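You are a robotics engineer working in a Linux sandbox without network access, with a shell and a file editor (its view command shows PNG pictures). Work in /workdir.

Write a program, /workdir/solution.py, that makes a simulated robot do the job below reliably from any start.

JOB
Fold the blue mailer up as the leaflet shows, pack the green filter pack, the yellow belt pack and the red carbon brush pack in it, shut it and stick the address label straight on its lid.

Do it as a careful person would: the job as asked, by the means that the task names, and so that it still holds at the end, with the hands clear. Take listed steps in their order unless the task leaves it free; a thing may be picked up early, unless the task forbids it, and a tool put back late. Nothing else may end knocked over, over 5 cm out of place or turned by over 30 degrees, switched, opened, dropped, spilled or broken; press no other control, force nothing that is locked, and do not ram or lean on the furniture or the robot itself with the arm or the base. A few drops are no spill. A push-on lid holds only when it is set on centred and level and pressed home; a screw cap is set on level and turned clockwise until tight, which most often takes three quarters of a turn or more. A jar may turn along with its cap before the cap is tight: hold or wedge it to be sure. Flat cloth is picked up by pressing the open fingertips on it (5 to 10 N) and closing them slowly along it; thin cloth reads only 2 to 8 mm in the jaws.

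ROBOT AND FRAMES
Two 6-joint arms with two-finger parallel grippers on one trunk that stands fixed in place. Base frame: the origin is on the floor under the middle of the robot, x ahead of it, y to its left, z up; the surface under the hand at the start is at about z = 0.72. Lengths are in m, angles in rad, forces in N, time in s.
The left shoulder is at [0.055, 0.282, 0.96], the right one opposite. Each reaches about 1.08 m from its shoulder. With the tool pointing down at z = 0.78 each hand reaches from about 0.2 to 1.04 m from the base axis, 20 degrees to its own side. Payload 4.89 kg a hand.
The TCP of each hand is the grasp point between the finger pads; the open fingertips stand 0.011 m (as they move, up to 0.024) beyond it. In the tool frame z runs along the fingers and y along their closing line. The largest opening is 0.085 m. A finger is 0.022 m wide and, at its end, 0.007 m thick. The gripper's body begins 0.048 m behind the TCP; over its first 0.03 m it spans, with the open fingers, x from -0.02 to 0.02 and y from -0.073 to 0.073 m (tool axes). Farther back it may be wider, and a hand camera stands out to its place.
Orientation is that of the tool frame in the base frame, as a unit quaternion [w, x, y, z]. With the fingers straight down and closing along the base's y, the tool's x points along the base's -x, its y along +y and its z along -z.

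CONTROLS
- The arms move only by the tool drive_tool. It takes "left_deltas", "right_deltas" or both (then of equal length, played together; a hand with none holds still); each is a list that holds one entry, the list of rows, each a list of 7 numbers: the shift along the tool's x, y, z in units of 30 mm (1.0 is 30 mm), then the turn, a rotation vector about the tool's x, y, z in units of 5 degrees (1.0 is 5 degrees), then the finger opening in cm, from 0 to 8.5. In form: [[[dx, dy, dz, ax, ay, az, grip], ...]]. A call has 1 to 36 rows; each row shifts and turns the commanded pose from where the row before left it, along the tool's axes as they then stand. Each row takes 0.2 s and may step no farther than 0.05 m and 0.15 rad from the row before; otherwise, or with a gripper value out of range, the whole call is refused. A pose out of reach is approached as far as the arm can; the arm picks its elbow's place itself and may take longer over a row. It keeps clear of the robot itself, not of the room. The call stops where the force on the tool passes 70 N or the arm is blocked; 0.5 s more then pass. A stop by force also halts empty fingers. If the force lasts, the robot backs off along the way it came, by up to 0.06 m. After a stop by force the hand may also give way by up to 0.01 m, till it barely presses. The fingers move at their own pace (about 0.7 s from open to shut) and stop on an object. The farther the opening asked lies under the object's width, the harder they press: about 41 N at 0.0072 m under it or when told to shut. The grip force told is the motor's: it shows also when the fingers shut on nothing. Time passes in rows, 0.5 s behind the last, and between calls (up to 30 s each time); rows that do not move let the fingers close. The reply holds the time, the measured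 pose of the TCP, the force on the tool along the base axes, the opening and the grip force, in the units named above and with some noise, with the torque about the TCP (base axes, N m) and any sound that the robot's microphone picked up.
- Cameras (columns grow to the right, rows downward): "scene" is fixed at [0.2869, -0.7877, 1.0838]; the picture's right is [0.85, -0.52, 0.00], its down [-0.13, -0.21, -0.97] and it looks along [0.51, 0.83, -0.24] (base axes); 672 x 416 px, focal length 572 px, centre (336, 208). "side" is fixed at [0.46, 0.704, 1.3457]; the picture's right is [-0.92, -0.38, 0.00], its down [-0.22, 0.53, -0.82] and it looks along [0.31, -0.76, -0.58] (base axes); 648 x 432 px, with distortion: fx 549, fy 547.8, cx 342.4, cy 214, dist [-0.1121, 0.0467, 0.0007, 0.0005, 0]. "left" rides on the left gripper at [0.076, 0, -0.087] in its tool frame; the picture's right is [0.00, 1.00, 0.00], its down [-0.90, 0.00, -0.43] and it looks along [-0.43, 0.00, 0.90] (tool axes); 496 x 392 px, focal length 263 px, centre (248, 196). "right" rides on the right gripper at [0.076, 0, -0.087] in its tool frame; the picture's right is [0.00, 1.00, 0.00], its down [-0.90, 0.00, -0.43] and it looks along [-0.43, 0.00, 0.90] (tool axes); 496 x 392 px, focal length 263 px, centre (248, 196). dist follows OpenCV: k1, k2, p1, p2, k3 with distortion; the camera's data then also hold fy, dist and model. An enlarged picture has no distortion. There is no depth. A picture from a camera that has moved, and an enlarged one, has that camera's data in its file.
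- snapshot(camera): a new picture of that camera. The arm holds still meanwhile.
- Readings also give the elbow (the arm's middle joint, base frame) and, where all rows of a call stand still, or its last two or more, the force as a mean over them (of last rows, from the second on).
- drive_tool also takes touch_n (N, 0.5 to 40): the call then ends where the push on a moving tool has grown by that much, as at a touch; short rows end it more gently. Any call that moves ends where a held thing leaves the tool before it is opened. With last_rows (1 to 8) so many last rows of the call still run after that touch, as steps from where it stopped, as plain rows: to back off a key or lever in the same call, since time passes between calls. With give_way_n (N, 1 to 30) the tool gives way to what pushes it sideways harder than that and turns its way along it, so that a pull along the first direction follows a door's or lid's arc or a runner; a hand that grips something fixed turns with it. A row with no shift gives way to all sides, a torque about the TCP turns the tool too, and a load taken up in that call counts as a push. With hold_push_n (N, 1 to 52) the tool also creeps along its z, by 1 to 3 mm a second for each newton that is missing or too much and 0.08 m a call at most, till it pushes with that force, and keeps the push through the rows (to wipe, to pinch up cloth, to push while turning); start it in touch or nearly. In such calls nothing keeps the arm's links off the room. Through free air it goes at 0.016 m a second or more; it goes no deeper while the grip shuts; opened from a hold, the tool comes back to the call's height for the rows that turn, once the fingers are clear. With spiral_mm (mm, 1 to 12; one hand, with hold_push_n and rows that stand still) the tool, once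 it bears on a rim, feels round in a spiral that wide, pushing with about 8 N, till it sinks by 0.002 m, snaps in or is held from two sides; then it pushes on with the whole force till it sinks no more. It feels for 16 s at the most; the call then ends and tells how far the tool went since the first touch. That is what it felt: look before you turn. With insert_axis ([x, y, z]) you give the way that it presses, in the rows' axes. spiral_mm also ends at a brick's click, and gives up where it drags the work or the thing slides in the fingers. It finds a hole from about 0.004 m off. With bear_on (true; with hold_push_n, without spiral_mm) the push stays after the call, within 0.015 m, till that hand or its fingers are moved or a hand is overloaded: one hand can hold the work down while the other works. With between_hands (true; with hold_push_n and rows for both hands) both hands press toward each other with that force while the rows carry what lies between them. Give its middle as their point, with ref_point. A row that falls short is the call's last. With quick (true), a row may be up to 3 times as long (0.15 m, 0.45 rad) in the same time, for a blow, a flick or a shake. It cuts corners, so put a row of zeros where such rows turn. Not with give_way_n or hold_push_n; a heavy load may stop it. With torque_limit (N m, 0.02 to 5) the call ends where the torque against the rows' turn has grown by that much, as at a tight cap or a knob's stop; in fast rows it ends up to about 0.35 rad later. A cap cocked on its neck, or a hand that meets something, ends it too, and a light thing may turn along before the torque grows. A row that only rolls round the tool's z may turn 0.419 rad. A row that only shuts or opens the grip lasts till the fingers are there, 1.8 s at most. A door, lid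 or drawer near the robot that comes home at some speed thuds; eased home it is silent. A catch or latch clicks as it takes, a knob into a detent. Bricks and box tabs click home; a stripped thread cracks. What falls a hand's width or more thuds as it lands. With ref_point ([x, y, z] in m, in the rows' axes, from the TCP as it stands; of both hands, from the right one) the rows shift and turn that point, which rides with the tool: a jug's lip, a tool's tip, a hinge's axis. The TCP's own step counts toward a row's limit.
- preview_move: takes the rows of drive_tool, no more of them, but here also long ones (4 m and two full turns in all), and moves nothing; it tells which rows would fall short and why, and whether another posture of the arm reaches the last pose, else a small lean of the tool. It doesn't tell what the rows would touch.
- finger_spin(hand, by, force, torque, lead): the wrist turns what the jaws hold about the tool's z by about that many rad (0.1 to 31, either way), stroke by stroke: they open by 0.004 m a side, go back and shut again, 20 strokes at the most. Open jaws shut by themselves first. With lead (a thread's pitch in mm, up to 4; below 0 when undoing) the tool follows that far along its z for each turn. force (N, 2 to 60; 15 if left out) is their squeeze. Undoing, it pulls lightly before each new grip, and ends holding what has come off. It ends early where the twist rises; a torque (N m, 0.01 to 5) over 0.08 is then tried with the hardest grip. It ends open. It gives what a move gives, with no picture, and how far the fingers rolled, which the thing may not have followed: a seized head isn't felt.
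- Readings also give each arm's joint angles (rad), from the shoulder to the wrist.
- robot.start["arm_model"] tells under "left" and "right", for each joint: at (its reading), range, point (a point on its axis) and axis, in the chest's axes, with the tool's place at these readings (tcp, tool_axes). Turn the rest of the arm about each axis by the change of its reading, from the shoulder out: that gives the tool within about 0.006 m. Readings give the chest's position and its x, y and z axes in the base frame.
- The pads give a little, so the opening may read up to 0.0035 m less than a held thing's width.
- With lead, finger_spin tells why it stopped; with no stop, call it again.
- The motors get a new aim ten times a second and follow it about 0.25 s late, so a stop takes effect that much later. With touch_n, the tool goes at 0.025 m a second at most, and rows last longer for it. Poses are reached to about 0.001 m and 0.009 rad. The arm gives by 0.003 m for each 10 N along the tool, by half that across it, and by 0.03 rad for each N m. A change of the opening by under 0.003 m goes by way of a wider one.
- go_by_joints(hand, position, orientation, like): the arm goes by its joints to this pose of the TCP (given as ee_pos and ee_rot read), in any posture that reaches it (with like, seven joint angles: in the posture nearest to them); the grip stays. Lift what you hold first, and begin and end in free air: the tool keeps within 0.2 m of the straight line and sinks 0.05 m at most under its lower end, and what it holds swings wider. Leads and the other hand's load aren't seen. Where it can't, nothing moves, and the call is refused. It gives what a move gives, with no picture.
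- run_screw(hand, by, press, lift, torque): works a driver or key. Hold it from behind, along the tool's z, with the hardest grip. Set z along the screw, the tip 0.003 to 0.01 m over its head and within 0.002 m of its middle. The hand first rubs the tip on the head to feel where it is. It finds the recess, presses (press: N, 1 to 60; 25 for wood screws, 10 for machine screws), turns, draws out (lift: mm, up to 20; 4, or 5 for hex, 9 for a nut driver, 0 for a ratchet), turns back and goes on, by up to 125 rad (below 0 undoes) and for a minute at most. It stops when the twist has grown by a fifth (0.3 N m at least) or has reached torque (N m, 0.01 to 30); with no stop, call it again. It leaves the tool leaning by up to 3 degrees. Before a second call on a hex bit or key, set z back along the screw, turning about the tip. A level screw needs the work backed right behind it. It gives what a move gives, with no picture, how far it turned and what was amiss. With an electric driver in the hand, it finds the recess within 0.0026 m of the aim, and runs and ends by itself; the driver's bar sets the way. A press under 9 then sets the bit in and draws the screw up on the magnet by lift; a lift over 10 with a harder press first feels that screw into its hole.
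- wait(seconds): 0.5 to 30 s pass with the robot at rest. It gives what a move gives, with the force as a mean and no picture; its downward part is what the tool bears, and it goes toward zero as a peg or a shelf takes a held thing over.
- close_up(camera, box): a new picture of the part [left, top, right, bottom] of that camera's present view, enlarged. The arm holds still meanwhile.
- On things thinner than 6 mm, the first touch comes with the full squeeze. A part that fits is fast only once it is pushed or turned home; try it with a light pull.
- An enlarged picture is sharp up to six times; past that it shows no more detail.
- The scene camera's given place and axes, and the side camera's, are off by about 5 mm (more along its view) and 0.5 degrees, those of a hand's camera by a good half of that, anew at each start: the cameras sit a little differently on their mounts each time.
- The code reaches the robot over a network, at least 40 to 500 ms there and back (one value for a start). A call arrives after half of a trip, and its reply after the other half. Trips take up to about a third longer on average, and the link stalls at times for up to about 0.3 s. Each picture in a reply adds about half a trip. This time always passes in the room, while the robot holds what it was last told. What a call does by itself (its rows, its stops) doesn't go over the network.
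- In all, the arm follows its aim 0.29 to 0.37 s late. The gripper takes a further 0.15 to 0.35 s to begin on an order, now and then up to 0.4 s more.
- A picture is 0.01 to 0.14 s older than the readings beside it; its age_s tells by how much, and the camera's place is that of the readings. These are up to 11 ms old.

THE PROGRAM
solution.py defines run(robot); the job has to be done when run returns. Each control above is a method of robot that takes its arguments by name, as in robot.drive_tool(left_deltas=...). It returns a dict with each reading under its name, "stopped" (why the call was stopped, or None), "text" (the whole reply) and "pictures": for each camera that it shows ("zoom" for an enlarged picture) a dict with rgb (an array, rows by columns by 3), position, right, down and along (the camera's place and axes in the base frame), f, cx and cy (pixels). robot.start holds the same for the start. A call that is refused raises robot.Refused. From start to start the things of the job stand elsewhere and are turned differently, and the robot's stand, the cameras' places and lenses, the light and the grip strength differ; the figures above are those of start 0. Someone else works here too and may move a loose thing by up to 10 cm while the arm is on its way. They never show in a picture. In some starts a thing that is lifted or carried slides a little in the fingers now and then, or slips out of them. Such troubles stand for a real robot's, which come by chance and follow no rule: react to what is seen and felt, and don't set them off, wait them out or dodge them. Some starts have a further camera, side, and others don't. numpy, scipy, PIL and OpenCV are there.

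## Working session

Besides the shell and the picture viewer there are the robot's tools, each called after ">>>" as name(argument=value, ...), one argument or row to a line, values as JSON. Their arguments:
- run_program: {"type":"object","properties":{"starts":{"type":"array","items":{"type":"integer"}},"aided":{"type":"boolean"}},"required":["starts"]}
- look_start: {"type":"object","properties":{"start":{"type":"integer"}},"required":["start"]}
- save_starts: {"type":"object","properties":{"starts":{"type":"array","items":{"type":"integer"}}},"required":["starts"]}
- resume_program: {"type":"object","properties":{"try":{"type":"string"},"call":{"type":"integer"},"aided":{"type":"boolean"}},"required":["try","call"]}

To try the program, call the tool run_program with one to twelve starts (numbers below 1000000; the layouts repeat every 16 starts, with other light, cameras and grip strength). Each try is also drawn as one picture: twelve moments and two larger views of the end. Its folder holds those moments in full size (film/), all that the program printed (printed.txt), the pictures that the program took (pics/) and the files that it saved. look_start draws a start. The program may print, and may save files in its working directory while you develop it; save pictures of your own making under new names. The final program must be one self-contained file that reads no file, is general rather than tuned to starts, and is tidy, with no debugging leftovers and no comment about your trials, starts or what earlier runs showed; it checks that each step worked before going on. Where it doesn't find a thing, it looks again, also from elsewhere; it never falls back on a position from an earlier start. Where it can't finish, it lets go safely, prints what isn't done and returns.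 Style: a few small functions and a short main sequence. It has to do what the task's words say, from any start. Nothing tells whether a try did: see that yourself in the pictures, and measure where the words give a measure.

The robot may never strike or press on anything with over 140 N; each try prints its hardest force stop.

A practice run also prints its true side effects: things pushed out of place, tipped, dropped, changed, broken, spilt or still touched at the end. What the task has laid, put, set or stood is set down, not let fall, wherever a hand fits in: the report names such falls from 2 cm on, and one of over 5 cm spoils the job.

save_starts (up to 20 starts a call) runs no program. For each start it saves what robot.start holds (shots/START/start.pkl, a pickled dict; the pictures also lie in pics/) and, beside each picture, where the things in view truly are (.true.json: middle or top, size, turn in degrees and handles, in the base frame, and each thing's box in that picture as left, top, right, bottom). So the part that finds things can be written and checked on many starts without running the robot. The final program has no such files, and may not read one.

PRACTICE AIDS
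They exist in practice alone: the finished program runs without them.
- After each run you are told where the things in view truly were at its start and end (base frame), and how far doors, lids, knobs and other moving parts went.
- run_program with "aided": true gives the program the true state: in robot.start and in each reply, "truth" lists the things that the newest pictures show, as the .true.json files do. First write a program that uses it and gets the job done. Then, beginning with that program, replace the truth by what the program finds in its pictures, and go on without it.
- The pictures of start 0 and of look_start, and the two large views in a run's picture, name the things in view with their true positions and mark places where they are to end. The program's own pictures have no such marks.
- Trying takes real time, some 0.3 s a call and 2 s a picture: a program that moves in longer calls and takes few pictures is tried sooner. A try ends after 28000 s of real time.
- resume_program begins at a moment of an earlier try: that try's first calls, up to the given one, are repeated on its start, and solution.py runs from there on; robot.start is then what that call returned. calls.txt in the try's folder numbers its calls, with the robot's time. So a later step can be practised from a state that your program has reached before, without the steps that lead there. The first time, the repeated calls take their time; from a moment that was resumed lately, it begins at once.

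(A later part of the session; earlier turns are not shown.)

```bash
cd /workdir && cat src/c_motion.py src/d_survey.py src/e_slide.py
```

```text
# ---------------------------------------------------------------- motion

ROW_TURN = 0.14
SHOULDER, ARM_REACH, WRIST = vec(60, 420, 960), 905, 266  # the left arm's; the wrist lies behind the fingertips


def overreach(side, wrist):
    return np.linalg.norm(wrist - SHOULDER * (1, side, 1)) - ARM_REACH


def stepped(start, path):
    """The path cut into poses that lie one row apart."""
    poses = []
    for end in path:
        turn = Rotation.from_matrix(start.axes.T @ end.axes).as_rotvec()
        shift = end.tcp() - start.tcp()
        count = int(max(1, np.ceil(np.linalg.norm(shift) / end.step), np.ceil(np.linalg.norm(turn) / ROW_TURN)))
        for share in np.arange(1, count + 1) / count:
            axes = start.axes @ Rotation.from_rotvec(turn * share).as_matrix()
            poses.append(end._replace(tip=start.tcp() + shift * share + axes[:, 2] * finger_reach(end.gap), axes=axes))
        start = end
    return poses


def rows_for(start, poses):
    rows = []
    for a, b in zip([start] + poses, poses):
        turn = Rotation.from_matrix(a.axes.T @ b.axes).as_rotvec(degrees=True)
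        rows.append([float(x) for x in (*a.axes.T @ (b.tcp() - a.tcp()) / 30, *turn / 5, b.gap / 10)])
    return rows


class Cell:
    """The robot, and what is known about the things before it."""

    def __init__(self, robot):
        self.robot, self.reading, self.laden = robot, robot.start, False
        self.aim = {side: self.hand(side) for side in SIDES}
        self.mounts = {side: np.zeros(6) for side in SIDES}
        self.box = self.table = self.label = None
        self.angles, self.packs = {}, {}

    def gap(self, side):
        return float(np.clip(1000 * self.reading[HAND[side] + "_finger_gap"], 0, 85))

    def force(self, side):
        return np.array(self.reading[HAND[side] + "_ft_force"], float)

    def hand(self, side, gap=None):
        """The measured pose in the base frame."""
        gap = self.gap(side) if gap is None else gap
        axes = Rotation.from_quat(np.roll(self.reading[HAND[side] + "_ee_rot"], -1)).as_matrix()
        return Pose(1000 * np.array(self.reading[HAND[side] + "_ee_pos"]) + axes[:, 2] * finger_reach(gap), axes, gap)

    def where(self, side, frame=None):
        return (frame or self.box).local_pose(self.aim[side]).slow(45)

    def settle(self, *sides):
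        """Take the measured pose as the commanded one: after a stop, or in free air."""
        for side in sides:
            self.aim[side] = self.hand(side, self.aim[side].gap)

    def move(self, side, *path, **options):
        return self.move_both({side: path}, **options)

    def move_both(self, paths, frame=None, rest=0, **options):
        """Follow the paths together and rest for some rows; False if a touch has ended it."""
        paths = {side: [(frame or self.box).world_pose(pose) for pose in path] for side, path in paths.items()}
        for _ in range(12):
            paths = {side: stepped(self.aim[side], path) for side, path in paths.items()}
            count, rest = max(map(len, paths.values())) + rest, 0
            paths = {side: path + path[-1:] * (count - len(path)) for side, path in paths.items()}
            rows = {HAND[side] + "_deltas": [rows_for(self.aim[side], path[:36])] for side, path in paths.items()}
            self.reading = self.robot.drive_tool(**rows, **options)
            stop = self.reading["stopped"] or "".join(re.findall(r"out of reach.*", self.reading["text"]))
            row = re.search(r"row (\d+)", stop)
            done = int(row[1]) if row else min(count, 36)
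            self.aim.update({side: path[done - 1] for side, path in paths.items()})
            if stop:
                self.settle(*paths)
                if "as much as was asked" in stop:
                    return False
                if "left the tool" in stop:
                    done -= 1
                elif "out of reach" not in stop:
                    self.settle(*SIDES)
                    raise Trouble(stop)
            if done == count:
                return True
            paths = {side: path[done:] for side, path in paths.items()}
        raise Trouble("a move was stopped again and again")

    def views(self, *sides, pictures=None):
        hands = {side: self.hand(side) for side in SIDES}
        return [View((pictures or self.robot.snapshot(camera=HAND[side])["pictures"])[HAND[side]], side, self.mounts[side], hands)
                for side in sides]

    def look_from(self, poses, frame=None):
        self.move_both({side: [pose] for side, pose in poses.items()}, frame, rest=1)
        self.settle(*poses)
        return self.views(*poses)


# ---------------------------------------------------------------- looking round

def lookout(side, which=0):
    """Places over the table from which a hand's camera sees the mailer and its own side."""
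    tip, axes = [((-40, 185, 255), (0, 12, 0)), ((20, 170, 250), (0, 8, -90)), ((70, 260, 270), (-25, 0, 0)),
                 ((-70, 330, 300), (-10, -10, 0))][which]
    return Pose(vec(*tip) * (1, side, 1), lean(axes[0], side * axes[1], side * axes[2]), 85)


def look_round(cell, which, frame):
    return cell.look_from({side: lookout(side, which) for side in SIDES}, frame)


def on_table(cell):
    def allowed(frame):
        u, v, _ = cell.table.local(frame[:3])
        return -10 < u < 520 and abs(v) < 540
    return allowed


def locate_blank(cell, views):
    ahead = Frame((cell.aim[LEFT].tip[0] + cell.aim[RIGHT].tip[0]) / 2, 0, TABLE_HEIGHT, 0)
    for which in (0, 2, 3, None):
        cell.box = find_blank(views)
        if cell.box:
            return
        if which is not None:
            views = look_round(cell, which, ahead)
    raise Trouble("the mailer was not found")


def calibrate(cell, views, height_spread):
    """Fit the flat blank's place together with the way the hand cameras sit on their mounts."""
    x, match = refine(views, "blue", placed(mailer_faces({})), cell.box, (10, 10, height_spread, 5), calibrate=True)
    if match < 0.7:
        raise Trouble("the mailer does not lie as it was first seen")
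    cell.box = Frame(*x)


def survey(cell):
    """Find the blank, the table's edge and the loose things."""
    locate_blank(cell, cell.views(*SIDES, pictures=cell.robot.start["pictures"]))
    near = look_round(cell, 0, cell.box._replace(yaw=np.clip(cell.box.yaw, -15, 15)))
    square = cell.box._replace(yaw=find_table_edge(near, cell.box).yaw)
    views = near + look_round(cell, 1, square) + look_round(cell, 2, square)
    calibrate(cell, views, 1)
    cell.table = find_table_edge(near, cell.box)
    for _ in range(2):
        cell.label = cell.label or find_label(views, cell.box.z + FEEDER[2], on_table(cell))
        cell.packs = {colour: cell.packs.get(colour) or find_pack(views, colour, cell.box.z, on_table(cell)) for colour in PACKS}
        if cell.label and all(cell.packs.values()):
            return
        views = look_round(cell, 3, square)
    raise Trouble("the label or a pack was not found")


def fit_mailer(views, box, angles, changed):
    """The mailer's frame, its creases, and the match. The changed creases are tried at all angles."""
    names = list(angles)

    def shape(x):
        return placed(mailer_faces(dict(zip(names, x[4:]))))(x[:4])

    x = vec(*box, *angles.values())
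    for _ in range(2):
        for name in changed:
            k, expected = 4 + names.index(name), angles[name]
            trials = [np.r_[x[:k], angle, x[k + 1:]] for angle in (expected, *range(-20, expected, 10))]
            x = max(trials, key=lambda trial: cover(views, "blue", shape(trial)) - 0.3 * min(abs(trial[k] - expected), 40))
        _, x = climb(views, "blue", shape, x, (2, 2, 0, 1, *[name == "back" for name in names]))
    x, match = refine(views, "blue", shape, x, (10, 10, 0.1, 5, *[5] * len(names)))
    return Frame(*x[:4]), dict(zip(names, np.minimum(x[4:], 92))), match


def measure(cell, expected=()):
    """Bring the hands up and see how the mailer lies and how far its creases are folded."""
    for _ in range(3):
        before, views = cell.box, look_round(cell, 0, cell.box) + look_round(cell, 1, cell.box)
        cell.move_both({side: [lookout(side)] for side in SIDES})
        cell.box, angles, match = fit_mailer(views, before, {**cell.angles, **dict(expected)}, expected)
        if match > 0.6 and np.hypot(*before.local(cell.box[:3])[:2]) < 30:
            cell.angles = angles
            return
    raise Trouble("the mailer does not look as it should")


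# ---------------------------------------------------------------- sliding the blank to the table's edge

EDGE_U = -87  # where the table's edge is to lie, so that a finger gets under the front wall
BLANK = [(-117, 221, 145), (-56, 56, 234), (221, 279, 83)]  # rectangles: u from, u to, half width
ELBOWROOM = [(-130, 130, 285)]
STRETCHES = [(LEFT, (185, 262, 190)), (LEFT, (90, 105, 505)), (RIGHT, (90, -105, 505)),
             (LEFT, (110, 390, 200)), (RIGHT, (110, -390, 200))]  # the wrists' farthest places while folding


def clearance(frame, rectangles, points):
    u, v, _ = frame.local(points).T
    return min(np.max([u0 - u, u - u1, abs(v) - half], 0).min(initial=999) for u0, u1, half in rectangles)


def between(start, end, share):
    return Frame(*(start + share * vec(end.x - start.x, end.y - start.y, 0, wrap(end.yaw - start.yaw))))


def glide(start, end, step):
    """Frames on the way from one to the other; the blank's sides move by about a step between them."""
    length = np.hypot(end.x - start.x, end.y - start.y) + 2.4 * abs(wrap(end.yaw - start.yaw))
    return [between(start, end, share) for share in span(0, 1, step / max(length, step))[1:]]


def workplace(cell):
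    """The place on the table's edge that is clearest of the feeder and the packs, and easy to reach."""
    feeder = cell.label.world([(u, v, 0) for u in span(-35, 107, 15) for v in span(-60, 60, 15)])
    packs = np.vstack([np.zeros((0, 3))] + [pack.world(flat_face(*PACKS[colour][:2]))
                                           for colour, pack in cell.packs.items() if pack])

    def cost(place):
        way = glide(cell.box, place, 20)
        stretch = max(overreach(side, place.world(wrist)) for side, wrist in STRETCHES)
        lacks = (15 - min(clearance(frame, BLANK, feeder) for frame in way), 10 - clearance(place, ELBOWROOM, feeder),
                 10 - min(clearance(frame, BLANK, packs) for frame in way), 25 - clearance(place, BLANK, packs), stretch)
        return np.maximum(lacks, 0) @ (10, 10, 1, 1, 2) + 0.2 * stretch + abs(place.yaw - cell.table.yaw)

    return min((cell.table.shifted(-EDGE_U, v, 0, turn) for v in span(-180, 180, 10) for turn in (-5, 0, 5)), key=cost)


def drag(cell, goal):
    """Press a fingertip of each hand on the blank and carry it along."""
    tips = {side: Pose(vec(0, side * 135, CARD), lean(-8, side * 8)) for side in SIDES}
    views = cell.look_from({side: tip.by(0, 0, 50) for side, tip in tips.items()})
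    if refine(views, "blue", placed(mailer_faces({})), cell.box, (3, 3, 0.5, 1))[1] < 0.35:
        raise Trouble("the blank has been moved")
    cell.move_both({side: [tip.by(0, 0, 4).slow(15)] for side, tip in tips.items()})
    cell.move_both({side: [tip.by(0, 0, 4)] for side, tip in tips.items()}, rest=5, hold_push_n=10)
    cell.settle(*SIDES)
    table = np.mean([cell.aim[side].tip[2] for side in SIDES]) - CARD - 1.5
    held = {side: cell.where(side) for side in SIDES}
    way = glide(cell.box, goal, 7)
    cell.move_both({side: [frame.world_pose(pose) for frame in way] for side, pose in held.items()},
                   Frame(0, 0, 0, 0), rest=1, hold_push_n=10)
    cell.settle(*SIDES)
    cell.box = goal._replace(z=table)
    cell.move_both({side: [cell.where(side).by(0, 0, 40)] for side in SIDES})


def slide_to_edge(cell):
    goal = workplace(cell)
    for excess in (0, 0.6, 0.6, 0.6, 0.3, 0.3):  # the card lags behind the fingers
        drag(cell, between(cell.box, goal, 1 + excess))
        measure(cell)
        u, v, _ = goal.local(cell.box[:3])
        if abs(u) < 6 and abs(v) < 15 and abs(wrap(cell.box.yaw - goal.yaw)) < 3:
            calibrate(cell, look_round(cell, 0, cell.box) + look_round(cell, 1, cell.box), 0.1)
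            return
    raise Trouble("the blank did not slide to the table's edge")
```

```bash
cd /workdir && cat src/f_fold.py
```

```text
# ---------------------------------------------------------------- folding the tray

FINGER_END = np.array([(x, side * y, -h) for x in (-11, 11) for side in SIDES for y, h in ((6.5, 0), (12, 7))])


def pushing(point, push, along, axes):
    """The shut fingers with their foremost corner behind this point of a panel's middle plane."""
    corners = FINGER_END @ axes.T
    touch = np.average(corners, 0, np.exp(corners @ push))
    return Pose(point - push * ((corners @ push).max() + CARD / 2) - along * (touch @ along), axes)


def hold_down(cell, side, u, v, axes, gap, hover=25):
    """Pin the card to the table with two open fingertips, at about 25 N."""
    touch = Pose(vec(u, v, CARD + 11 * abs(axes[2, 0]) + (gap / 2 + 6) * abs(axes[2, 1])), axes, gap)
    cell.move(side, touch.by(0, 0, hover), touch.by(0, 0, 6), touch.by(0, 0, -12).slow(3), rest=1)


def rise(cell, side, height):
    cell.move(side, cell.where(side).by(0, 0, height))


def overfold(cell, side, pose):
    """Press a wall down until the fingertips are really at the pose, and let the crease set."""
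    extra = 4
    for _ in range(4):
        cell.move(side, pose.by(0, 0, -extra).slow(3), rest=2)
        short = cell.box.local(cell.hand(side).tip)[2] - pose.tip[2]
        if short < 0.8:
            break
        extra += min(1.3 * short, 6)
    cell.move(side, pose.by(0, 0, -extra), rest=7)


def check_pinch(cell, side, panel):
    if not 0.8 < cell.gap(side) < 2 * CARD:
        raise Trouble(f"the {panel} is not in the fingers")


def wall_grip(side):
    return Pose(vec(-WALL_U, side * 50, 33), lean(0, side * 15, -side * 90))


def grip_wall(cell, side):
    """Hold the mailer by its front wall."""
    grip = wall_grip(side)
    cell.move(side, grip.by(0, side * 15, 60).open(45), *map(grip.open, (45, 20, 20, 10, 0, 0)), rest=3)
    check_pinch(cell, side, "front wall")


def release_wall(cell, side):
    grip = wall_grip(side).open(35)
    cell.move(side, *[grip] * 4, grip.by(0, side * 18, 70))


def tilt(cell, side, about_v, start, end, step):
    """Roll the mailer, held by its front wall, about a line on the table."""
    poses = [wall_grip(side).turned(vec(0, about_v, 0), rot_u(-side * angle)) for angle in span(start, end, step)]
    cell.move(side, *poses, rest=2 * (end > 0))


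def under_front(angle):
    axes = lean(ramp(angle, [45, 100], [-45, 0]), -8)
    push, along = vec(sin(angle), 0, cos(angle)), vec(-cos(angle), 0, sin(angle))
    hinge = vec(-WALL_U, -50, CARD / 2) - push * CARD / 2 + 11 * axes[:, 0]
    if angle < 45:
        return Pose(hinge + 63 * along + 18 * axes[:, 2], axes)
    return Pose(hinge + 45 / sin(max(angle, 90)) * along, axes)


def fold_front(cell):
    """Lift the overhanging front wall from below and fold it far over, so that it springs back upright."""
    hold_down(cell, LEFT, 64, 25, lean(0, 35, -90), 65)
    below, above = under_front(-5), Pose(vec(-9, -50, 47), lean(0, -8), 0, 6)
    cell.move(RIGHT, below.by(-35, 0, 120), below.by(-35, 0, 0), *map(under_front, span(-5, 130, 7)), above, rest=1)
    overfold(cell, RIGHT, above.by(3, 0, -11.5))
    upright = under_front(95)
    cell.move(RIGHT, above, *map(under_front, span(130, 95, 10)), upright.by(-25, 0, 0).slow(8), upright.by(-25, 0, 50))
    rise(cell, LEFT, 130)


def under_lid(angle, radius=181, v=60):
    axes = lean(ramp(angle, [16, 35, 70], [-13, -8, 10]), ramp(angle, [100, 130], [50, 45]))
    push, along = vec(-sin(angle), 0, cos(angle)), vec(cos(angle), 0, sin(angle))
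    pose = pushing(vec(WALL_U, v, CARD / 2) + radius * along, push, along, axes)
    return pose.by(*-push * ramp(angle, [0, 90], [16, 0]))


def raise_lid(cell):
    """Tilt the blank to get a finger under the tuck, and swing the lid up on the back wall."""
    under, out = under_lid(16, v=64), under_lid(35, v=150)
    cell.move(LEFT, Pose(vec(100, 150, 130), under.axes), under.by(0, 70, 90))
    grip_wall(cell, RIGHT)
    tilt(cell, RIGHT, -165, 0, 17, 3)
    cell.move(LEFT, under.by(0, 50, 0), under.slow(12), rest=1)
    tilt(cell, RIGHT, -165, 17, 0, 3)
    release_wall(cell, RIGHT)
    hold_down(cell, RIGHT, -8, -20, lean(-13), 80, hover=85)
    cell.move(LEFT, *[under_lid(angle, v=ramp(angle, [16, 45], [64, 56])) for angle in span(16, 94, 6)], rest=4)
    cell.move(LEFT, *[under_lid(angle, v=56) for angle in span(94, 35, 12)], out, out.by(-80, 50, 80))
    rise(cell, RIGHT, 100)


def fold_back(cell):
    """Fold the back wall far over; the finger moves down from the tuck onto the wall itself."""
    hold_down(cell, RIGHT, 0, -215, lean(0, 0, 90), 65)
    behind = [under_lid(angle) for angle in span(cell.angles["back"] - 15, 70, 8)]
    over = [*map(under_lid, span(70, 132, 6)), *[under_lid(133, r, ramp(r, [76, 165], [30, 60])) for r in span(181, 76, 18)]]
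    cell.move(LEFT, behind[0].by(-50, 130, 70), behind[0].by(0, 80, 0), *behind, *over, rest=1)
    overfold(cell, LEFT, under_lid(152, 60, 30))
    cell.move(LEFT, *over[::-1], over[0].by(0, 70, 20), over[0].by(-100, 140, 20))
    rise(cell, RIGHT, 110)


def behind_ear(wall, side, angle, sag=0):
    """The wall is +1 for the back and -1 for the front; it may sag outward by some degrees."""
    along, push = vec(-wall * sin(angle), side * cos(angle), 0), vec(-wall * cos(angle), -side * sin(angle), 0)
    if wall > 0:
        stages = [-15, 5, 25, 45, 105, 125, 145, 162]
        axes = lean(ramp(angle, stages, [1, -5, -13, -20, -20, -25, -30, -33]),
                    side * ramp(angle, stages, [56, 51, 50, 45, 45, 35, 26, 24]))
        radius, height = ramp(angle, [-35, -15, 25], [43, 38, 39]), 19
    else:
        axes, radius, height = lean(ramp(angle, [0, 90], [-10, 0]), side * 8), 32, 36
    pose = pushing(vec(wall * WALL_U, side * 95.7, 0) + radius * along, push, along, axes)
    return pose.by(wall * sag * ramp(angle, [-20, 30], [0.9, 0]), 0, height - pose.tip[2])


def fold_ears(cell, side):
    def sweep(wall, start, end, step):
        sag = max(88 - cell.angles["back" if wall > 0 else "front"], 0)
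        return [behind_ear(wall, side, angle, sag) for angle in span(start, end, step)]

    grip_wall(cell, -side)
    if cell.angles[HAND[side] + " back ear"] < 75:
        inward, outward = sweep(1, -38, 170, 9), sweep(1, 170, 70, 14)
        cell.move(side, inward[0].by(-20, side * 48, 45), inward[0].by(0, side * 34, 3), *inward, rest=8)
        cell.move(side, *outward, outward[-1].by(-25, side * 40, 60))
    inward, outward = sweep(-1, -48, 170, 10), sweep(-1, 170, 75, 14)
    cell.move(side, inward[0].by(0, 0, 50), *inward, rest=8)
    cell.move(side, *outward, outward[-1].by(0, 0, 60))
    release_wall(cell, -side)


def behind_lid(side, u, v=60, z=208, step=45):
    return Pose(vec(u, side * v, z), lean(-10, side * 10), 0, step)


def push_lid(cell, side):
    """Push the lid forward from behind, so that the back wall stands upright."""
    at = partial(behind_lid, side)
    cell.move(side, at(0, 190, 245), at(140, 170, 245), at(140, z=245), at(140, z=200), at(51, step=12), rest=1)


def leave_lid(cell, side):
    at = partial(behind_lid, side)
    cell.move(side, at(88, step=12), at(88, z=250), at(0, 190, 250))


FROM_OUTSIDE = {"u": [-3, -3, -4, -5, -6, -8], "radius": [120, 118, 115, 112, 110, 110], "behind": [10, 10, 10, 10, 9, 8],
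                "forward": [-8] * 6, "outward": [47, 49, 48, 37, 24, 5], "roll": [0] * 6}
FROM_FRONT = {"u": [-39, -39, -37, -27, -17, -8], "radius": [110, 102, 96, 103, 110, 110], "behind": [10, 11, 12, 11, 10, 8],
              "forward": [-45, -45, -45, -36, -21, -8], "outward": [0, 18, 44, 40, 25, 5], "roll": [0, -12, -20, -20, -14, 0]}


def under_side(side, angle, way):
    """The ways keep the fingers off the flap's corner, which would catch on them."""
    u, radius, behind, forward, outward, roll = (ramp(angle, [12, 30, 50, 65, 80, 100], values) for values in way.values())
    return Pose(vec(u, side * (WALL_V + radius * cos(angle) + behind * sin(angle)),
                    CARD / 2 + radius * sin(angle) - behind * cos(angle)), lean(forward, side * outward, side * roll))


def over_side(side, angle):
    """The inner finger turns the inner wall down while the outer finger comes to lie outside."""
    axes, gap = lean(-8, side * ramp(angle, [110, 150], [5, 0])), ramp(angle, [110, 165], [0, 50])
    touch = vec(-6, side * (93 + 47 * cos(angle) + 2 * sin(angle)), 65.2 + 47 * sin(angle) - 2 * cos(angle))
    return Pose(touch + side * axes[:, 1] * (gap / 2 + 6.5), axes, gap)


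def beside_wall(side, angle, outward=45, gap=85):
    """The outer fingertip behind the outer wall, which stands at this angle."""
    axes = lean(-8, side * outward)
    touch = vec(-6, side * (WALL_V + 45 * cos(angle) + 3 * sin(angle)), CARD / 2 + 45 * sin(angle) - 3 * cos(angle))
    return Pose(touch - side * axes[:, 1] * gap / 2, axes, gap, 10)


def astride(side, gap, height=35):
    return Pose(vec(-6, side * (101.5 - gap / 2), height), lean(-8), gap)


def roll_side(cell, side):
    """Tilt the mailer to get a finger under the side flap, raise it and roll it over the ears."""
    by_feeder = side * cell.box.local(cell.label[:3])[1] > 0
    raising = [under_side(side, angle, FROM_FRONT if by_feeder else FROM_OUTSIDE) for angle in span(12, 100, 5)]
    under = raising[0]
    cell.move(side, under.by(-55, 0, 80) if by_feeder else under.back(90))
    tilt(cell, -side, -side * WALL_V, 0, 9.5, 2)
    cell.move(side, under.by(-45, 0, 0) if by_feeder else under.back(45), under.slow(10), rest=1)
    tilt(cell, -side, -side * WALL_V, 9.5, 0, 2)
    cell.move(side, *raising)
    check_pinch(cell, -side, "front wall")
    cell.move(side, *[over_side(side, angle) for angle in span(110, 180, 5)], rest=2)


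def regain_side(cell, side, outer, bend):
    """Bring a side flap upright that was partly or wholly rolled and has sprung open."""
    if bend < 80:
        rolling = [over_side(side, angle) for angle in span(90 + bend, 180, 5)]
        raising = [rolling[0].turned(vec(0, side * WALL_V, 0), rot_u(side * (angle - 90))).slow(10)
                   for angle in span(outer - 12, 90, 5)]
    else:
        rolling = [beside_wall(side, 90, 45 * share, 50 + 35 * share) for share in span(1, 0, 0.1)]
        raising = [beside_wall(side, angle) for angle in span(max(outer - 15, 22), 90, 6)]
    cell.move(side, raising[0].back(70).slow(45), *raising, *rolling, rest=1)


def pinch_side(cell, side):
    """Pinch the double wall flat. Rocking the hand outward lifts the tabs over the floor."""
    shut = astride(side, 11).open(0)
    for most in (6, 10, 10, 12, 12, 12):
        rocking = [shut.turned(shut.tip, rot_u(-side * most * share)) for share in (0.3, 0.6, 1, 1, 1, 0.6, 0.3, 0)]
        cell.move(side, *[shut] * 3, *rocking, rest=2)
        if cell.gap(side) < 11:
            break
    if not 2 * CARD < cell.gap(side) < 11:
        raise Trouble("the side wall does not fold flat")


def seat_side(cell, side):
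    above = Pose(vec(-6, side * 94.5, 80), lean(-8))
    cell.move(side, above, rest=3)
    cell.settle(side)
    cell.move(side, above.by(0, 0, -6), above.by(0, 0, -25).slow(3), rest=2)
    cell.move(side, above, above.by(-10, side * 40, 55))


def lock_side(cell, side):
    """Fold a side wall over the ears and press its tabs home."""
    outer, top, inner = (cell.angles.get(HAND[side] + part, 0) for part in (" outer", " top", " inner"))
    first = cell.angles.get(HAND[-side] + " outer", 0) < 75
    grip_wall(cell, -side)
    if cell.angles["back"] < 87:
        push_lid(cell, side)
        leave_lid(cell, side)
    if outer > 25 and top + inner > 20:
        regain_side(cell, side, outer, top + inner)
    else:
        roll_side(cell, side)
    cell.move(side, astride(side, 50).slow(7), *[astride(side, gap) for gap in (45, 40, 35, 30, 25, 21, 18, 15, 12) for _ in range(2)])
    if first:  # the back wall still sags, and its ear would keep the tabs out of their slots
        release_wall(cell, -side)
        push_lid(cell, -side)
    pinch_side(cell, side)
    cell.move(side, cell.where(side).by(0, 0, -13).slow(3), rest=2)
    cell.move(side, *[astride(side, gap, 32) for gap in (14, 14, 14, 20, 25)], astride(side, 25, 80))
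    seat_side(cell, side)
    (leave_lid if first else release_wall)(cell, -side)
```

```bash
cd /workdir && cat src/g_pack.py src/h_shut.py src/i_label.py src/z_main.py
```

```text
# ---------------------------------------------------------------- packing

GRIP_HEIGHT, PACK_U = 9, 3  # the packs lie a little toward the back, leaving room for the tuck


def in_box(cell, frame):
    return (abs(cell.box.local(frame[:3])[:2]) < (WALL_U, WALL_V)).all()


def outside_box(cell):
    return lambda frame: on_table(cell)(frame) and not in_box(cell, frame)


def facing(point):
    """A frame at the point with u pointing away from the left shoulder."""
    return Frame(*point[:3], np.degrees(np.arctan2(*(point[:2] - SHOULDER[:2])[::-1])))


def travel(cell, frame, pose):
    """Take the left hand to a pose, round the upright lid."""
    start, end = cell.where(LEFT), cell.box.local_pose(frame.world_pose(pose))
    (u0, v0, z0), (u1, v1, z1) = start.tip, end.tip
    round_lid = max(u0, u1) > 0 and min(u0, u1) < 200 and min(v0, v1) < 260
    way = [spot.by(0, max(260 - spot.tip[1], 0), max(z0, z1) - spot.tip[2]) for spot in (start, end)] if round_lid else []
    cell.move(LEFT, *way, end, rest=1)
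    cell.settle(LEFT)


def locate_pack(cell, colour):
    """Look for a pack from above its last known place, and then from all round."""
    for which in (None, 2, 0, 3, 1):
        if which is None and cell.packs[colour]:
            travel(cell, facing(cell.packs[colour]), Pose(vec(-50, 0, 150), lean(-25), 85))
            views = cell.views(LEFT)
        else:
            travel(cell, cell.box, lookout(LEFT))
            views = look_round(cell, which or 0, cell.box)
        cell.packs[colour] = find_pack(views, colour, cell.box.z, outside_box(cell))
        if cell.packs[colour]:
            return cell.packs[colour]
    raise Trouble(f"the {colour} pack was not found")


def rake(cell, frame, above, shift):
    """Set a fingertip on the pack below and draw it along."""
    travel(cell, frame, above.by(0, 0, 70))
    cell.move(LEFT, above, frame=frame, rest=1)
    cell.move(LEFT, above.by(0, 0, -16).slow(3), frame=frame, touch_n=3)
    top = cell.where(LEFT, frame).by(0, 0, -1.5)
    cell.move(LEFT, top, *[top.by(*shift, 0).slow(8)] * 2, top.by(*shift, 75), frame=frame)


def holds(cell, colour):
    cell.laden = abs(cell.gap(LEFT) - PACKS[colour][1]) < 5
    return cell.laden


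def pick_pack(cell, colour):
    width = PACKS[colour][1]
    grip = Pose(vec(0, 0, GRIP_HEIGHT), lean(-10), width + 20)
    for _ in range(6):
        pack = locate_pack(cell, colour)
        pack = pack._replace(yaw=facing(pack).yaw + wrap(pack.yaw - facing(pack).yaw, 180))
        if overreach(LEFT, pack.world(grip.back(WRIST).tip)) > 0:
            rake(cell, facing(pack), Pose(vec(0, 0, 33), lean(-35)), (-110, 0))
            cell.packs[colour] = facing(pack).shifted(-110, 0)
            continue
        travel(cell, pack, grip.by(0, 0, 90))
        cell.move(LEFT, grip.by(0, 0, 35), frame=pack, rest=2)
        seen = find_pack(cell.views(LEFT), colour, cell.box.z, outside_box(cell))
        if seen and np.hypot(*pack.local(seen[:3])[:2]) < 8:
            pack = seen._replace(yaw=pack.yaw + wrap(seen.yaw - pack.yaw, 180))
            if cell.move(LEFT, grip.by(0, 0, 18), grip.slow(6), frame=pack, touch_n=6):
                cell.move(LEFT, grip.open(width - 9), frame=pack, rest=4)
                if holds(cell, colour):
                    cell.move(LEFT, grip.by(0, 0, 88).open(width - 9), frame=pack)
                    return
                cell.move(LEFT, grip, frame=pack, rest=3)
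        rise(cell, LEFT, 70)
    raise Trouble(f"the {colour} pack could not be picked up")


def place_pack(cell, colour, v, lowest):
    """Set the pack down in the mailer, unless it has slipped out on the way."""
    width = PACKS[colour][1]
    down = Pose(vec(PACK_U, v, CARD + GRIP_HEIGHT), lean(-10), width - 9)
    travel(cell, cell.box, down.by(-7, 0, 86))
    if holds(cell, colour):
        cell.views(LEFT)
        cell.move(LEFT, down.by(0, 0, 16), rest=1)
        cell.move(LEFT, down.by(0, 0, lowest - down.tip[2]).slow(3), touch_n=4)
        free = cell.where(LEFT).open(width + 5)
        cell.laden = False
        cell.move(LEFT, *[free] * 4, free.by(0, 0, 30), free.by(-10, 0, 90))


def packs_inside(cell):
    """Where the packs lie that are on the mailer's floor, in its frame."""
    travel(cell, cell.box, Pose(vec(3, 0, 168), lean(), 85))
    views = cell.views(LEFT)
    found = {colour: find_pack(views, colour, cell.box.z + CARD, partial(in_box, cell)) for colour in PACKS}
    return {colour: Frame(*cell.box.local(pack[:3]), wrap(pack.yaw - cell.box.yaw, 180)) for colour, pack in found.items() if pack}


def shove(cell, colour, v, side):
    """Push the pack that lies at v toward a side wall, leaving room there for the lid's wing."""
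    width = PACKS[colour][1]
    start, end = (Pose(vec(PACK_U, at, 8), lean(-10)) for at in (v - side * (width / 2 + 17), side * (67 - width)))
    cell.move(LEFT, start.by(-14, 0, 100), start.by(0, 0, 28), rest=1)
    cell.move(LEFT, start.slow(6), touch_n=5)
    cell.move(LEFT, end.slow(8), end, end.by(0, -side * 8, 0), start.by(0, 0, 30), start.by(-14, 0, 100))


def clear_lid_way(cell, inside):
    """Draw back a pack that lies where a wing or the tuck will come down; False if none does."""
    for colour, pack in inside.items():
        length, width, _ = PACKS[colour]
        u, v = np.clip(pack.x, length / 2 - 41, 99), np.clip(pack.y, width / 2 - 79, 79 - width / 2)
        if max(abs(u - pack.x), abs(v - pack.y)) > 4:
            grip_wall(cell, RIGHT)
            rake(cell, cell.box, Pose(vec(pack.x, np.clip(pack.y, -47, 47), 34), lean(-10)), (u - pack.x, v - pack.y))
            release_wall(cell, RIGHT)
            cell.move(RIGHT, lookout(RIGHT))
            return True
    return False


def pack_all(cell):
    """The first two packs go to the sides, the third between them, where only the fingers' thin ends fit."""
    for _ in range(14):
        inside = packs_inside(cell)
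        missing = sorted(set(PACKS) - set(inside), key=lambda colour: cell.packs[colour].x if cell.packs[colour] else np.inf)
        if not missing:
            if not clear_lid_way(cell, inside):
                return
            continue
        sides = list(zip(sorted(inside, key=lambda colour: inside[colour].y), (RIGHT, LEFT)))
        short = [(colour, inside[colour].y, side) for colour, side in sides if side * inside[colour].y + PACKS[colour][1] / 2 < 73]
        if short:
            shove(cell, *short[-1])
            continue
        pick_pack(cell, missing[0])
        if len(inside) < 2:
            place_pack(cell, missing[0], (-20, 24)[len(inside)], 8)
        else:
            place_pack(cell, missing[0], np.mean([inside[colour].y - side * PACKS[colour][1] / 2 for colour, side in sides]), 16.5)
    raise Trouble("the packs do not lie in the mailer as they should")


# ---------------------------------------------------------------- shutting the lid

def brace(cell, side):
    """Hold the mailer down by the top of a side wall, clear of the lid."""
    top = Pose(vec(-4, side * 104, 64), lean(0, side * 26, -side * 90), 62)
    cell.move(side, top.by(0, side * 70, 60), top.by(0, side * 8, 15), *[top.by(0, 0, 6)] * 2, top.by(0, 0, -12).slow(3), rest=1)


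def release_brace(cell, side):
    cell.move(side, cell.where(side).by(0, side * 30, 80))


def behind_wing(side, angle):
    along, push = vec(-sin(angle), side * cos(angle), 0), vec(-cos(angle), -side * sin(angle), 0)
    axes = lean(ramp(angle, [-15, 30, 150], [10, -10, -28]), side * ramp(angle, [90, 150], [50, 30]))
    hinge = vec(ramp(angle, [-20, 0, 30, 70, 130], [66, 58, 48, 55, 69]), side * 87.5, 0)
    pose = pushing(hinge + 42 * along, push, along, axes)
    return pose.by(0, 0, 117 - pose.tip[2])


def fold_wing(cell, side):
    other_folded = cell.angles.get(HAND[-side] + " wing", 0) > 45
    (brace if other_folded else grip_wall)(cell, -side)
    inward, outward = ([behind_wing(side, angle) for angle in sweep] for sweep in (span(-22, 150, 9), span(150, 65, 14)))
    cell.move(side, inward[0].by(-60, side * 90, 30), inward[0].by(0, side * 50, 15), *inward, rest=8)
    cell.move(side, *outward, outward[-1].by(-40, side * 50, 40))
    (release_brace if other_folded else release_wall)(cell, -side)


def lid_edge(rise):
    """The middle of the crease between lid and tuck when the lid stands this far above level."""
    return vec(WALL_U - 104 * cos(rise), 0, 65.3 + 104 * sin(rise))


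def lid_rise(cell):
    return 180 - cell.angles["back"] - cell.angles.get("lid", 0)


def on_tuck(rise, slant=76):
    """Pinching the tuck, which slants forward from the vertical, with the lid at this rise."""
    return Pose(lid_edge(rise) + (3, -50, 0) + 28 * vec(-sin(slant), 0, cos(slant)), lean(-slant, 0, 90))


def fold_tuck(cell):
    """Turn the tuck forward, and tip the lid back to fold it far over."""
    rise = lid_rise(cell)
    slant = np.clip(cell.angles.get("tuck", 0) + 90 - rise, -10, 76)
    grip, free = on_tuck(rise, slant), on_tuck(90).open(30)
    turning = [on_tuck(ramp(t, [0, 0.5, 1], [rise, 112, 150]), ramp(t, [0, 0.7], [slant, 76])) for t in span(0, 1, 0.035)]
    brace(cell, LEFT)
    cell.move(RIGHT, grip.back(60).by(-70, -140, 0).open(60), grip.back(60).open(60),
              *map(grip.open, (60, 40, 25, 15, 8, 0, 0)), rest=2)
    check_pinch(cell, RIGHT, "tuck")
    cell.move(RIGHT, *turning, rest=7)
    check_pinch(cell, RIGHT, "tuck")
    cell.move(RIGHT, *map(on_tuck, span(150, 85, 5)), *map(free.open, (0, 10, 20, 30, 30)),
              free.back(50).slow(15), free.back(50).by(-10, -60, 60))
    release_brace(cell, LEFT)


def on_lid(rise):
    return lid_edge(rise) + 33 * vec(cos(rise), 0, -sin(rise)) + CARD / 2 * vec(sin(rise), 0, cos(rise)) + (0, 15, 0)


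def astride_lid(rise, tuck):
    """One fingertip on the lid and one on the tuck."""
    droop = tuck - rise
    low = lid_edge(rise) - 36 * vec(cos(droop), 0, sin(droop)) + CARD / 2 * vec(-sin(droop), 0, cos(droop)) + (0, 15, 0)
    line = on_lid(rise) - low
    return Pose(low + line / 2, lean(-np.degrees(np.arctan2(line[2], line[0])), 0, 90), np.linalg.norm(line))


def lowering_lid(rise):
    turn, gap = ramp(rise, [17, 26], [10, 34]), ramp(rise, [17, 26], [48, 40])
    return Pose(on_lid(rise) - gap / 2 * vec(cos(turn), 0, sin(turn)), lean(-turn, 0, 90), gap)


def tuck_lid_in(cell):
    """Bring the lid down with the tuck curled in behind the front wall."""
    draw = [Pose(lid_edge(rise) + (-30, 15, -12), lean(ramp(rise, [58, 75, 98], [15, 10, 0]), 0, 90), 85)
            for rise in span(max(lid_rise(cell), 55) + 6, 58, 5)]
    curl = [astride_lid(ramp(t, [0, 0.4, 0.8, 1], [60, 45, 35, 26]), ramp(t, [0, 0.8, 1], [50, 118, 116]))
            for t in span(0.2, 1, 0.045)]
    brace(cell, LEFT)
    cell.move(RIGHT, draw[0].by(0, -150, 70), draw[0].by(0, 0, 65), *draw, curl[0], rest=1)
    cell.move(RIGHT, *curl, rest=1)
    cell.move(RIGHT, *map(lowering_lid, span(26, 8, 1.5)), rest=2)
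    cell.move(RIGHT, lowering_lid(8).by(0, 0, 25).slow(5), lowering_lid(8).by(0, -80, 100))
    release_brace(cell, LEFT)


def press_lid(cell):
    """Press the lid home, lift the finger and feel whether it has stayed down."""
    top = Pose(vec(-32, 0, RIM), lean(0, 0, 90))
    cell.move(RIGHT, top.by(0, -30, 80), top.by(0, 0, 45), top.by(0, 0, 28).slow(10), rest=1)
    cell.move(RIGHT, top.by(0, 0, -7).slow(3), rest=6, touch_n=22)
    cell.move(RIGHT, top.by(0, 0, 25).slow(5), rest=3)
    cell.move(RIGHT, top.by(0, 0, -1).slow(3), touch_n=1.5)
    height = cell.box.local(cell.hand(RIGHT).tip)[2]
    cell.move(RIGHT, top.by(0, 0, 30).slow(8), top.by(0, -60, 100))
    if height > RIM + 3:
        raise Trouble("the lid does not stay shut")


# ---------------------------------------------------------------- the label

LABEL_V = -18  # the leaflet shows it this far from the middle of the lid


def on_corner(depth=10, gap=0):
    """In the label's frame: the fingers on its free right corner, which they bend up by 40 degrees."""
    return Pose(vec(-11.7 - depth * cos(40), -36, 0.5 + depth * sin(40)), lean(-50, 0, 90), gap)


def locate_label(cell):
    """Look for the label from above its last known place, and then from all round."""
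    for which in (None, 2, 0, 3, 1):
        if which is None and cell.label:
            views = cell.look_from({RIGHT: Pose(vec(-60, 0, 110), lean(-30), 85)}, cell.label._replace(yaw=0))
        else:
            views = look_round(cell, which or 0, cell.box)
        cell.label = find_label(views, cell.box.z + FEEDER[2], on_table(cell))
        if cell.label:
            return cell.label
    raise Trouble("the label was not found")


def peel_label(cell):
    """Pinch the label's corner and roll it off its backing."""
    for _ in range(4):
        label = locate_label(cell)
        cell.move(RIGHT, on_corner(60, 36).by(0, 0, 40), on_corner(45, 36), frame=label, rest=2)
        cell.settle(RIGHT)
        seen = find_label(cell.views(RIGHT), label.z, on_table(cell))
        if seen and np.hypot(*label.local(seen[:3])[:2]) < 8:
            break
        cell.move(RIGHT, on_corner(60, 36).by(0, 0, 60), frame=label)
    rolled = [on_corner().turned(vec(0, -22.5, 0), rot_u(-angle)) for angle in span(0, 30, 5)]
    cell.move(RIGHT, on_corner(10, 36).slow(10), *[on_corner(10, gap) for gap in (36, 30, 24, 18, 12, 6, 0)], frame=label, rest=3)
    cell.move(RIGHT, *rolled, *[rolled[-1].by(0, 0, z) for z in (3, 6, 10, 16, 25, 45, 70)], on_corner().by(0, 0, 100),
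              frame=label, rest=2)
    if find_label(cell.views(RIGHT), label.z, on_table(cell)):
        raise Trouble("the label is still on its feeder")


def lay_label(cell):
    """Lower the label onto the lid; the left hand pins it there while the right one lets go."""
    place = cell.box.shifted(0, LABEL_V, RIM - 0.5)
    corner, middle = on_corner(), Pose(vec(5, 5, 0), lean(0, 25, -90))
    cell.move(RIGHT, corner.by(0, 0, 100), corner.by(0, 0, 60), frame=place, rest=2)
    cell.settle(RIGHT)
    view, = cell.look_from({LEFT: Pose(vec(25, 60, 130), lean(0, 10, -90), 85)}, place)
    hanging = place.world([(along - 12, v, 60 - along) for along in (4, 11, 18) for v in (-10, 10, 30)])
    if sample(view.mask("white")[0], view.project(hanging)).mean() < 0.5:
        raise Trouble("the label is not in the fingers")
    cell.move(LEFT, middle.by(0, 90, 100), frame=place)
    cell.move(RIGHT, corner.by(0, 0, 50), corner.by(0, 0, 1).slow(4), frame=place, rest=2)
    cell.move(LEFT, middle.by(0, 60, 80), middle.by(0, 0, 15), middle.by(0, 0, 6), middle.by(0, 0, -2).slow(3), frame=place, rest=3)
    free = corner.by(0, 0, 1).open(12)
    cell.move(RIGHT, *map(free.open, (3, 6, 9, 12, 12, 12, 12, 12)), free.back(25).slow(3), free.by(-40, -40, 120), frame=place)
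    cell.move(LEFT, middle.by(0, 0, 15), middle.by(0, 60, 80), frame=place)


def label_on_lid(cell):
    area = LABEL[0] * LABEL[1]
    for which in (0, 1):
        views = look_round(cell, which, cell.box)
        for label in find(views, "white", [flat_face(*LABEL)], cell.box.z + RIM - 1, (0.5 * area, 1.5 * area), (0, 90),
                          partial(in_box, cell)):
            return label._replace(yaw=cell.box.yaw + wrap(label.yaw - cell.box.yaw, 180))
    raise Trouble("the label is not on the lid")


def press_label(cell):
    """Press the label down all over, and see that it lies straight."""
    label = label_on_lid(cell)
    for v in (33.7, 11.2, -11.2, -33.7):
        spots = [Pose(vec(u, v, 0), lean()) for u in (23.3, 0, -23.3)]
        cell.move(LEFT, *[spot.by(0, 0, z).slow(step) for spot in spots for z, step in ((9, 45), (-5, 4), (-5, 4), (9, 45))],
                  frame=label)
    rise(cell, LEFT, 60)
    if abs(label_on_lid(cell).yaw - cell.box.yaw) > 4:
        raise Trouble("the label is not straight")


# ---------------------------------------------------------------- the job

def creases(side, angle, *parts):
    return {f"{HAND[side]} {part}": angle for part in parts}


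def ears(wall):
    return {f"{name} {wall} ear": -17 for name in HAND.values()}


JOB = [  # what is done, how, and at what angles the creases should stand afterward
    ("find the things", survey, None),
    ("slide the blank to the table's edge", slide_to_edge, None),
    ("fold the front wall", fold_front, {"front": 87, **ears("front")}),
    ("raise the lid", raise_lid, {"back": 40}),
    ("fold the back wall", fold_back, {"back": 87, **ears("back")}),
    ("fold the left ears", partial(fold_ears, side=LEFT), creases(LEFT, 88, "front ear", "back ear")),
    ("fold the right ears", partial(fold_ears, side=RIGHT), creases(RIGHT, 88, "front ear", "back ear")),
    ("lock the right wall", partial(lock_side, side=RIGHT), creases(RIGHT, 90, "outer", "top", "inner")),
    ("lock the left wall", partial(lock_side, side=LEFT), creases(LEFT, 90, "outer", "top", "inner")),
    ("put the packs in", pack_all, {}),
    ("fold the left wing", partial(fold_wing, side=LEFT), creases(LEFT, 90, "wing")),
    ("fold the right wing", partial(fold_wing, side=RIGHT), creases(RIGHT, 90, "wing")),
    ("fold the tuck", fold_tuck, {"tuck": 75, "lid": -3}),
    ("tuck the lid in", tuck_lid_in, {"lid": 77, "tuck": 98}),
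    ("press the lid shut", press_lid, {"lid": 90, "tuck": 90}),
    ("peel the label", peel_label, None),
    ("lay the label on the lid", lay_label, None),
    ("press the label down", press_label, None)]


def let_go(cell):
    """Set down what is carried, open the fingers and draw the hands up, one that holds card last."""
    cell.settle(*SIDES)
    base = Frame(0, 0, 0, 0)
    if cell.laden:
        cell.laden, pose = False, cell.where(LEFT, base)
        cell.move(LEFT, pose.by(0, 0, TABLE_HEIGHT + GRIP_HEIGHT - pose.tip[2]).slow(5), frame=base, touch_n=4)
    for side in sorted(SIDES, key=lambda side: 0.8 < cell.gap(side) < 12):
        pose = cell.where(side, base).open(min(cell.gap(side) + 30, 85))
        with suppress(Trouble):
            cell.move(side, *[pose] * 4, pose.back(25).by(0, 0, 90).slow(15), frame=base)


def attempt(cell, action, expected):
    """Carry out a step and check it; after a failure, let go and see how things stand."""
    try:
        action(cell)
        if expected is not None:
            measure(cell, expected)
            hidden = {name: angle for name, angle in expected.items() if name.endswith(("top", "inner", "tuck"))}
            for name, angle in expected.items():
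                if name not in hidden and cell.angles[name] < angle - 14 and angle > 0:
                    raise Trouble(f"the {name} crease stands at {cell.angles[name]:.0f} degrees")
            cell.angles.update(hidden)
        return True
    except (Trouble, cell.robot.Refused) as trouble:
        print("Trouble:", trouble)
    with suppress(Trouble, cell.robot.Refused):
        let_go(cell)
        if cell.table:
            measure(cell, expected or {})
    return False


def run(robot):
    cell = Cell(robot)
    for done, (_, action, expected) in enumerate(JOB):
        if not any(attempt(cell, action, expected) for _ in range(3)):
            print("Not done:", "; ".join(name for name, *_ in JOB[done:]))
            return
    print("The mailer is folded, packed, shut and labelled.")
```

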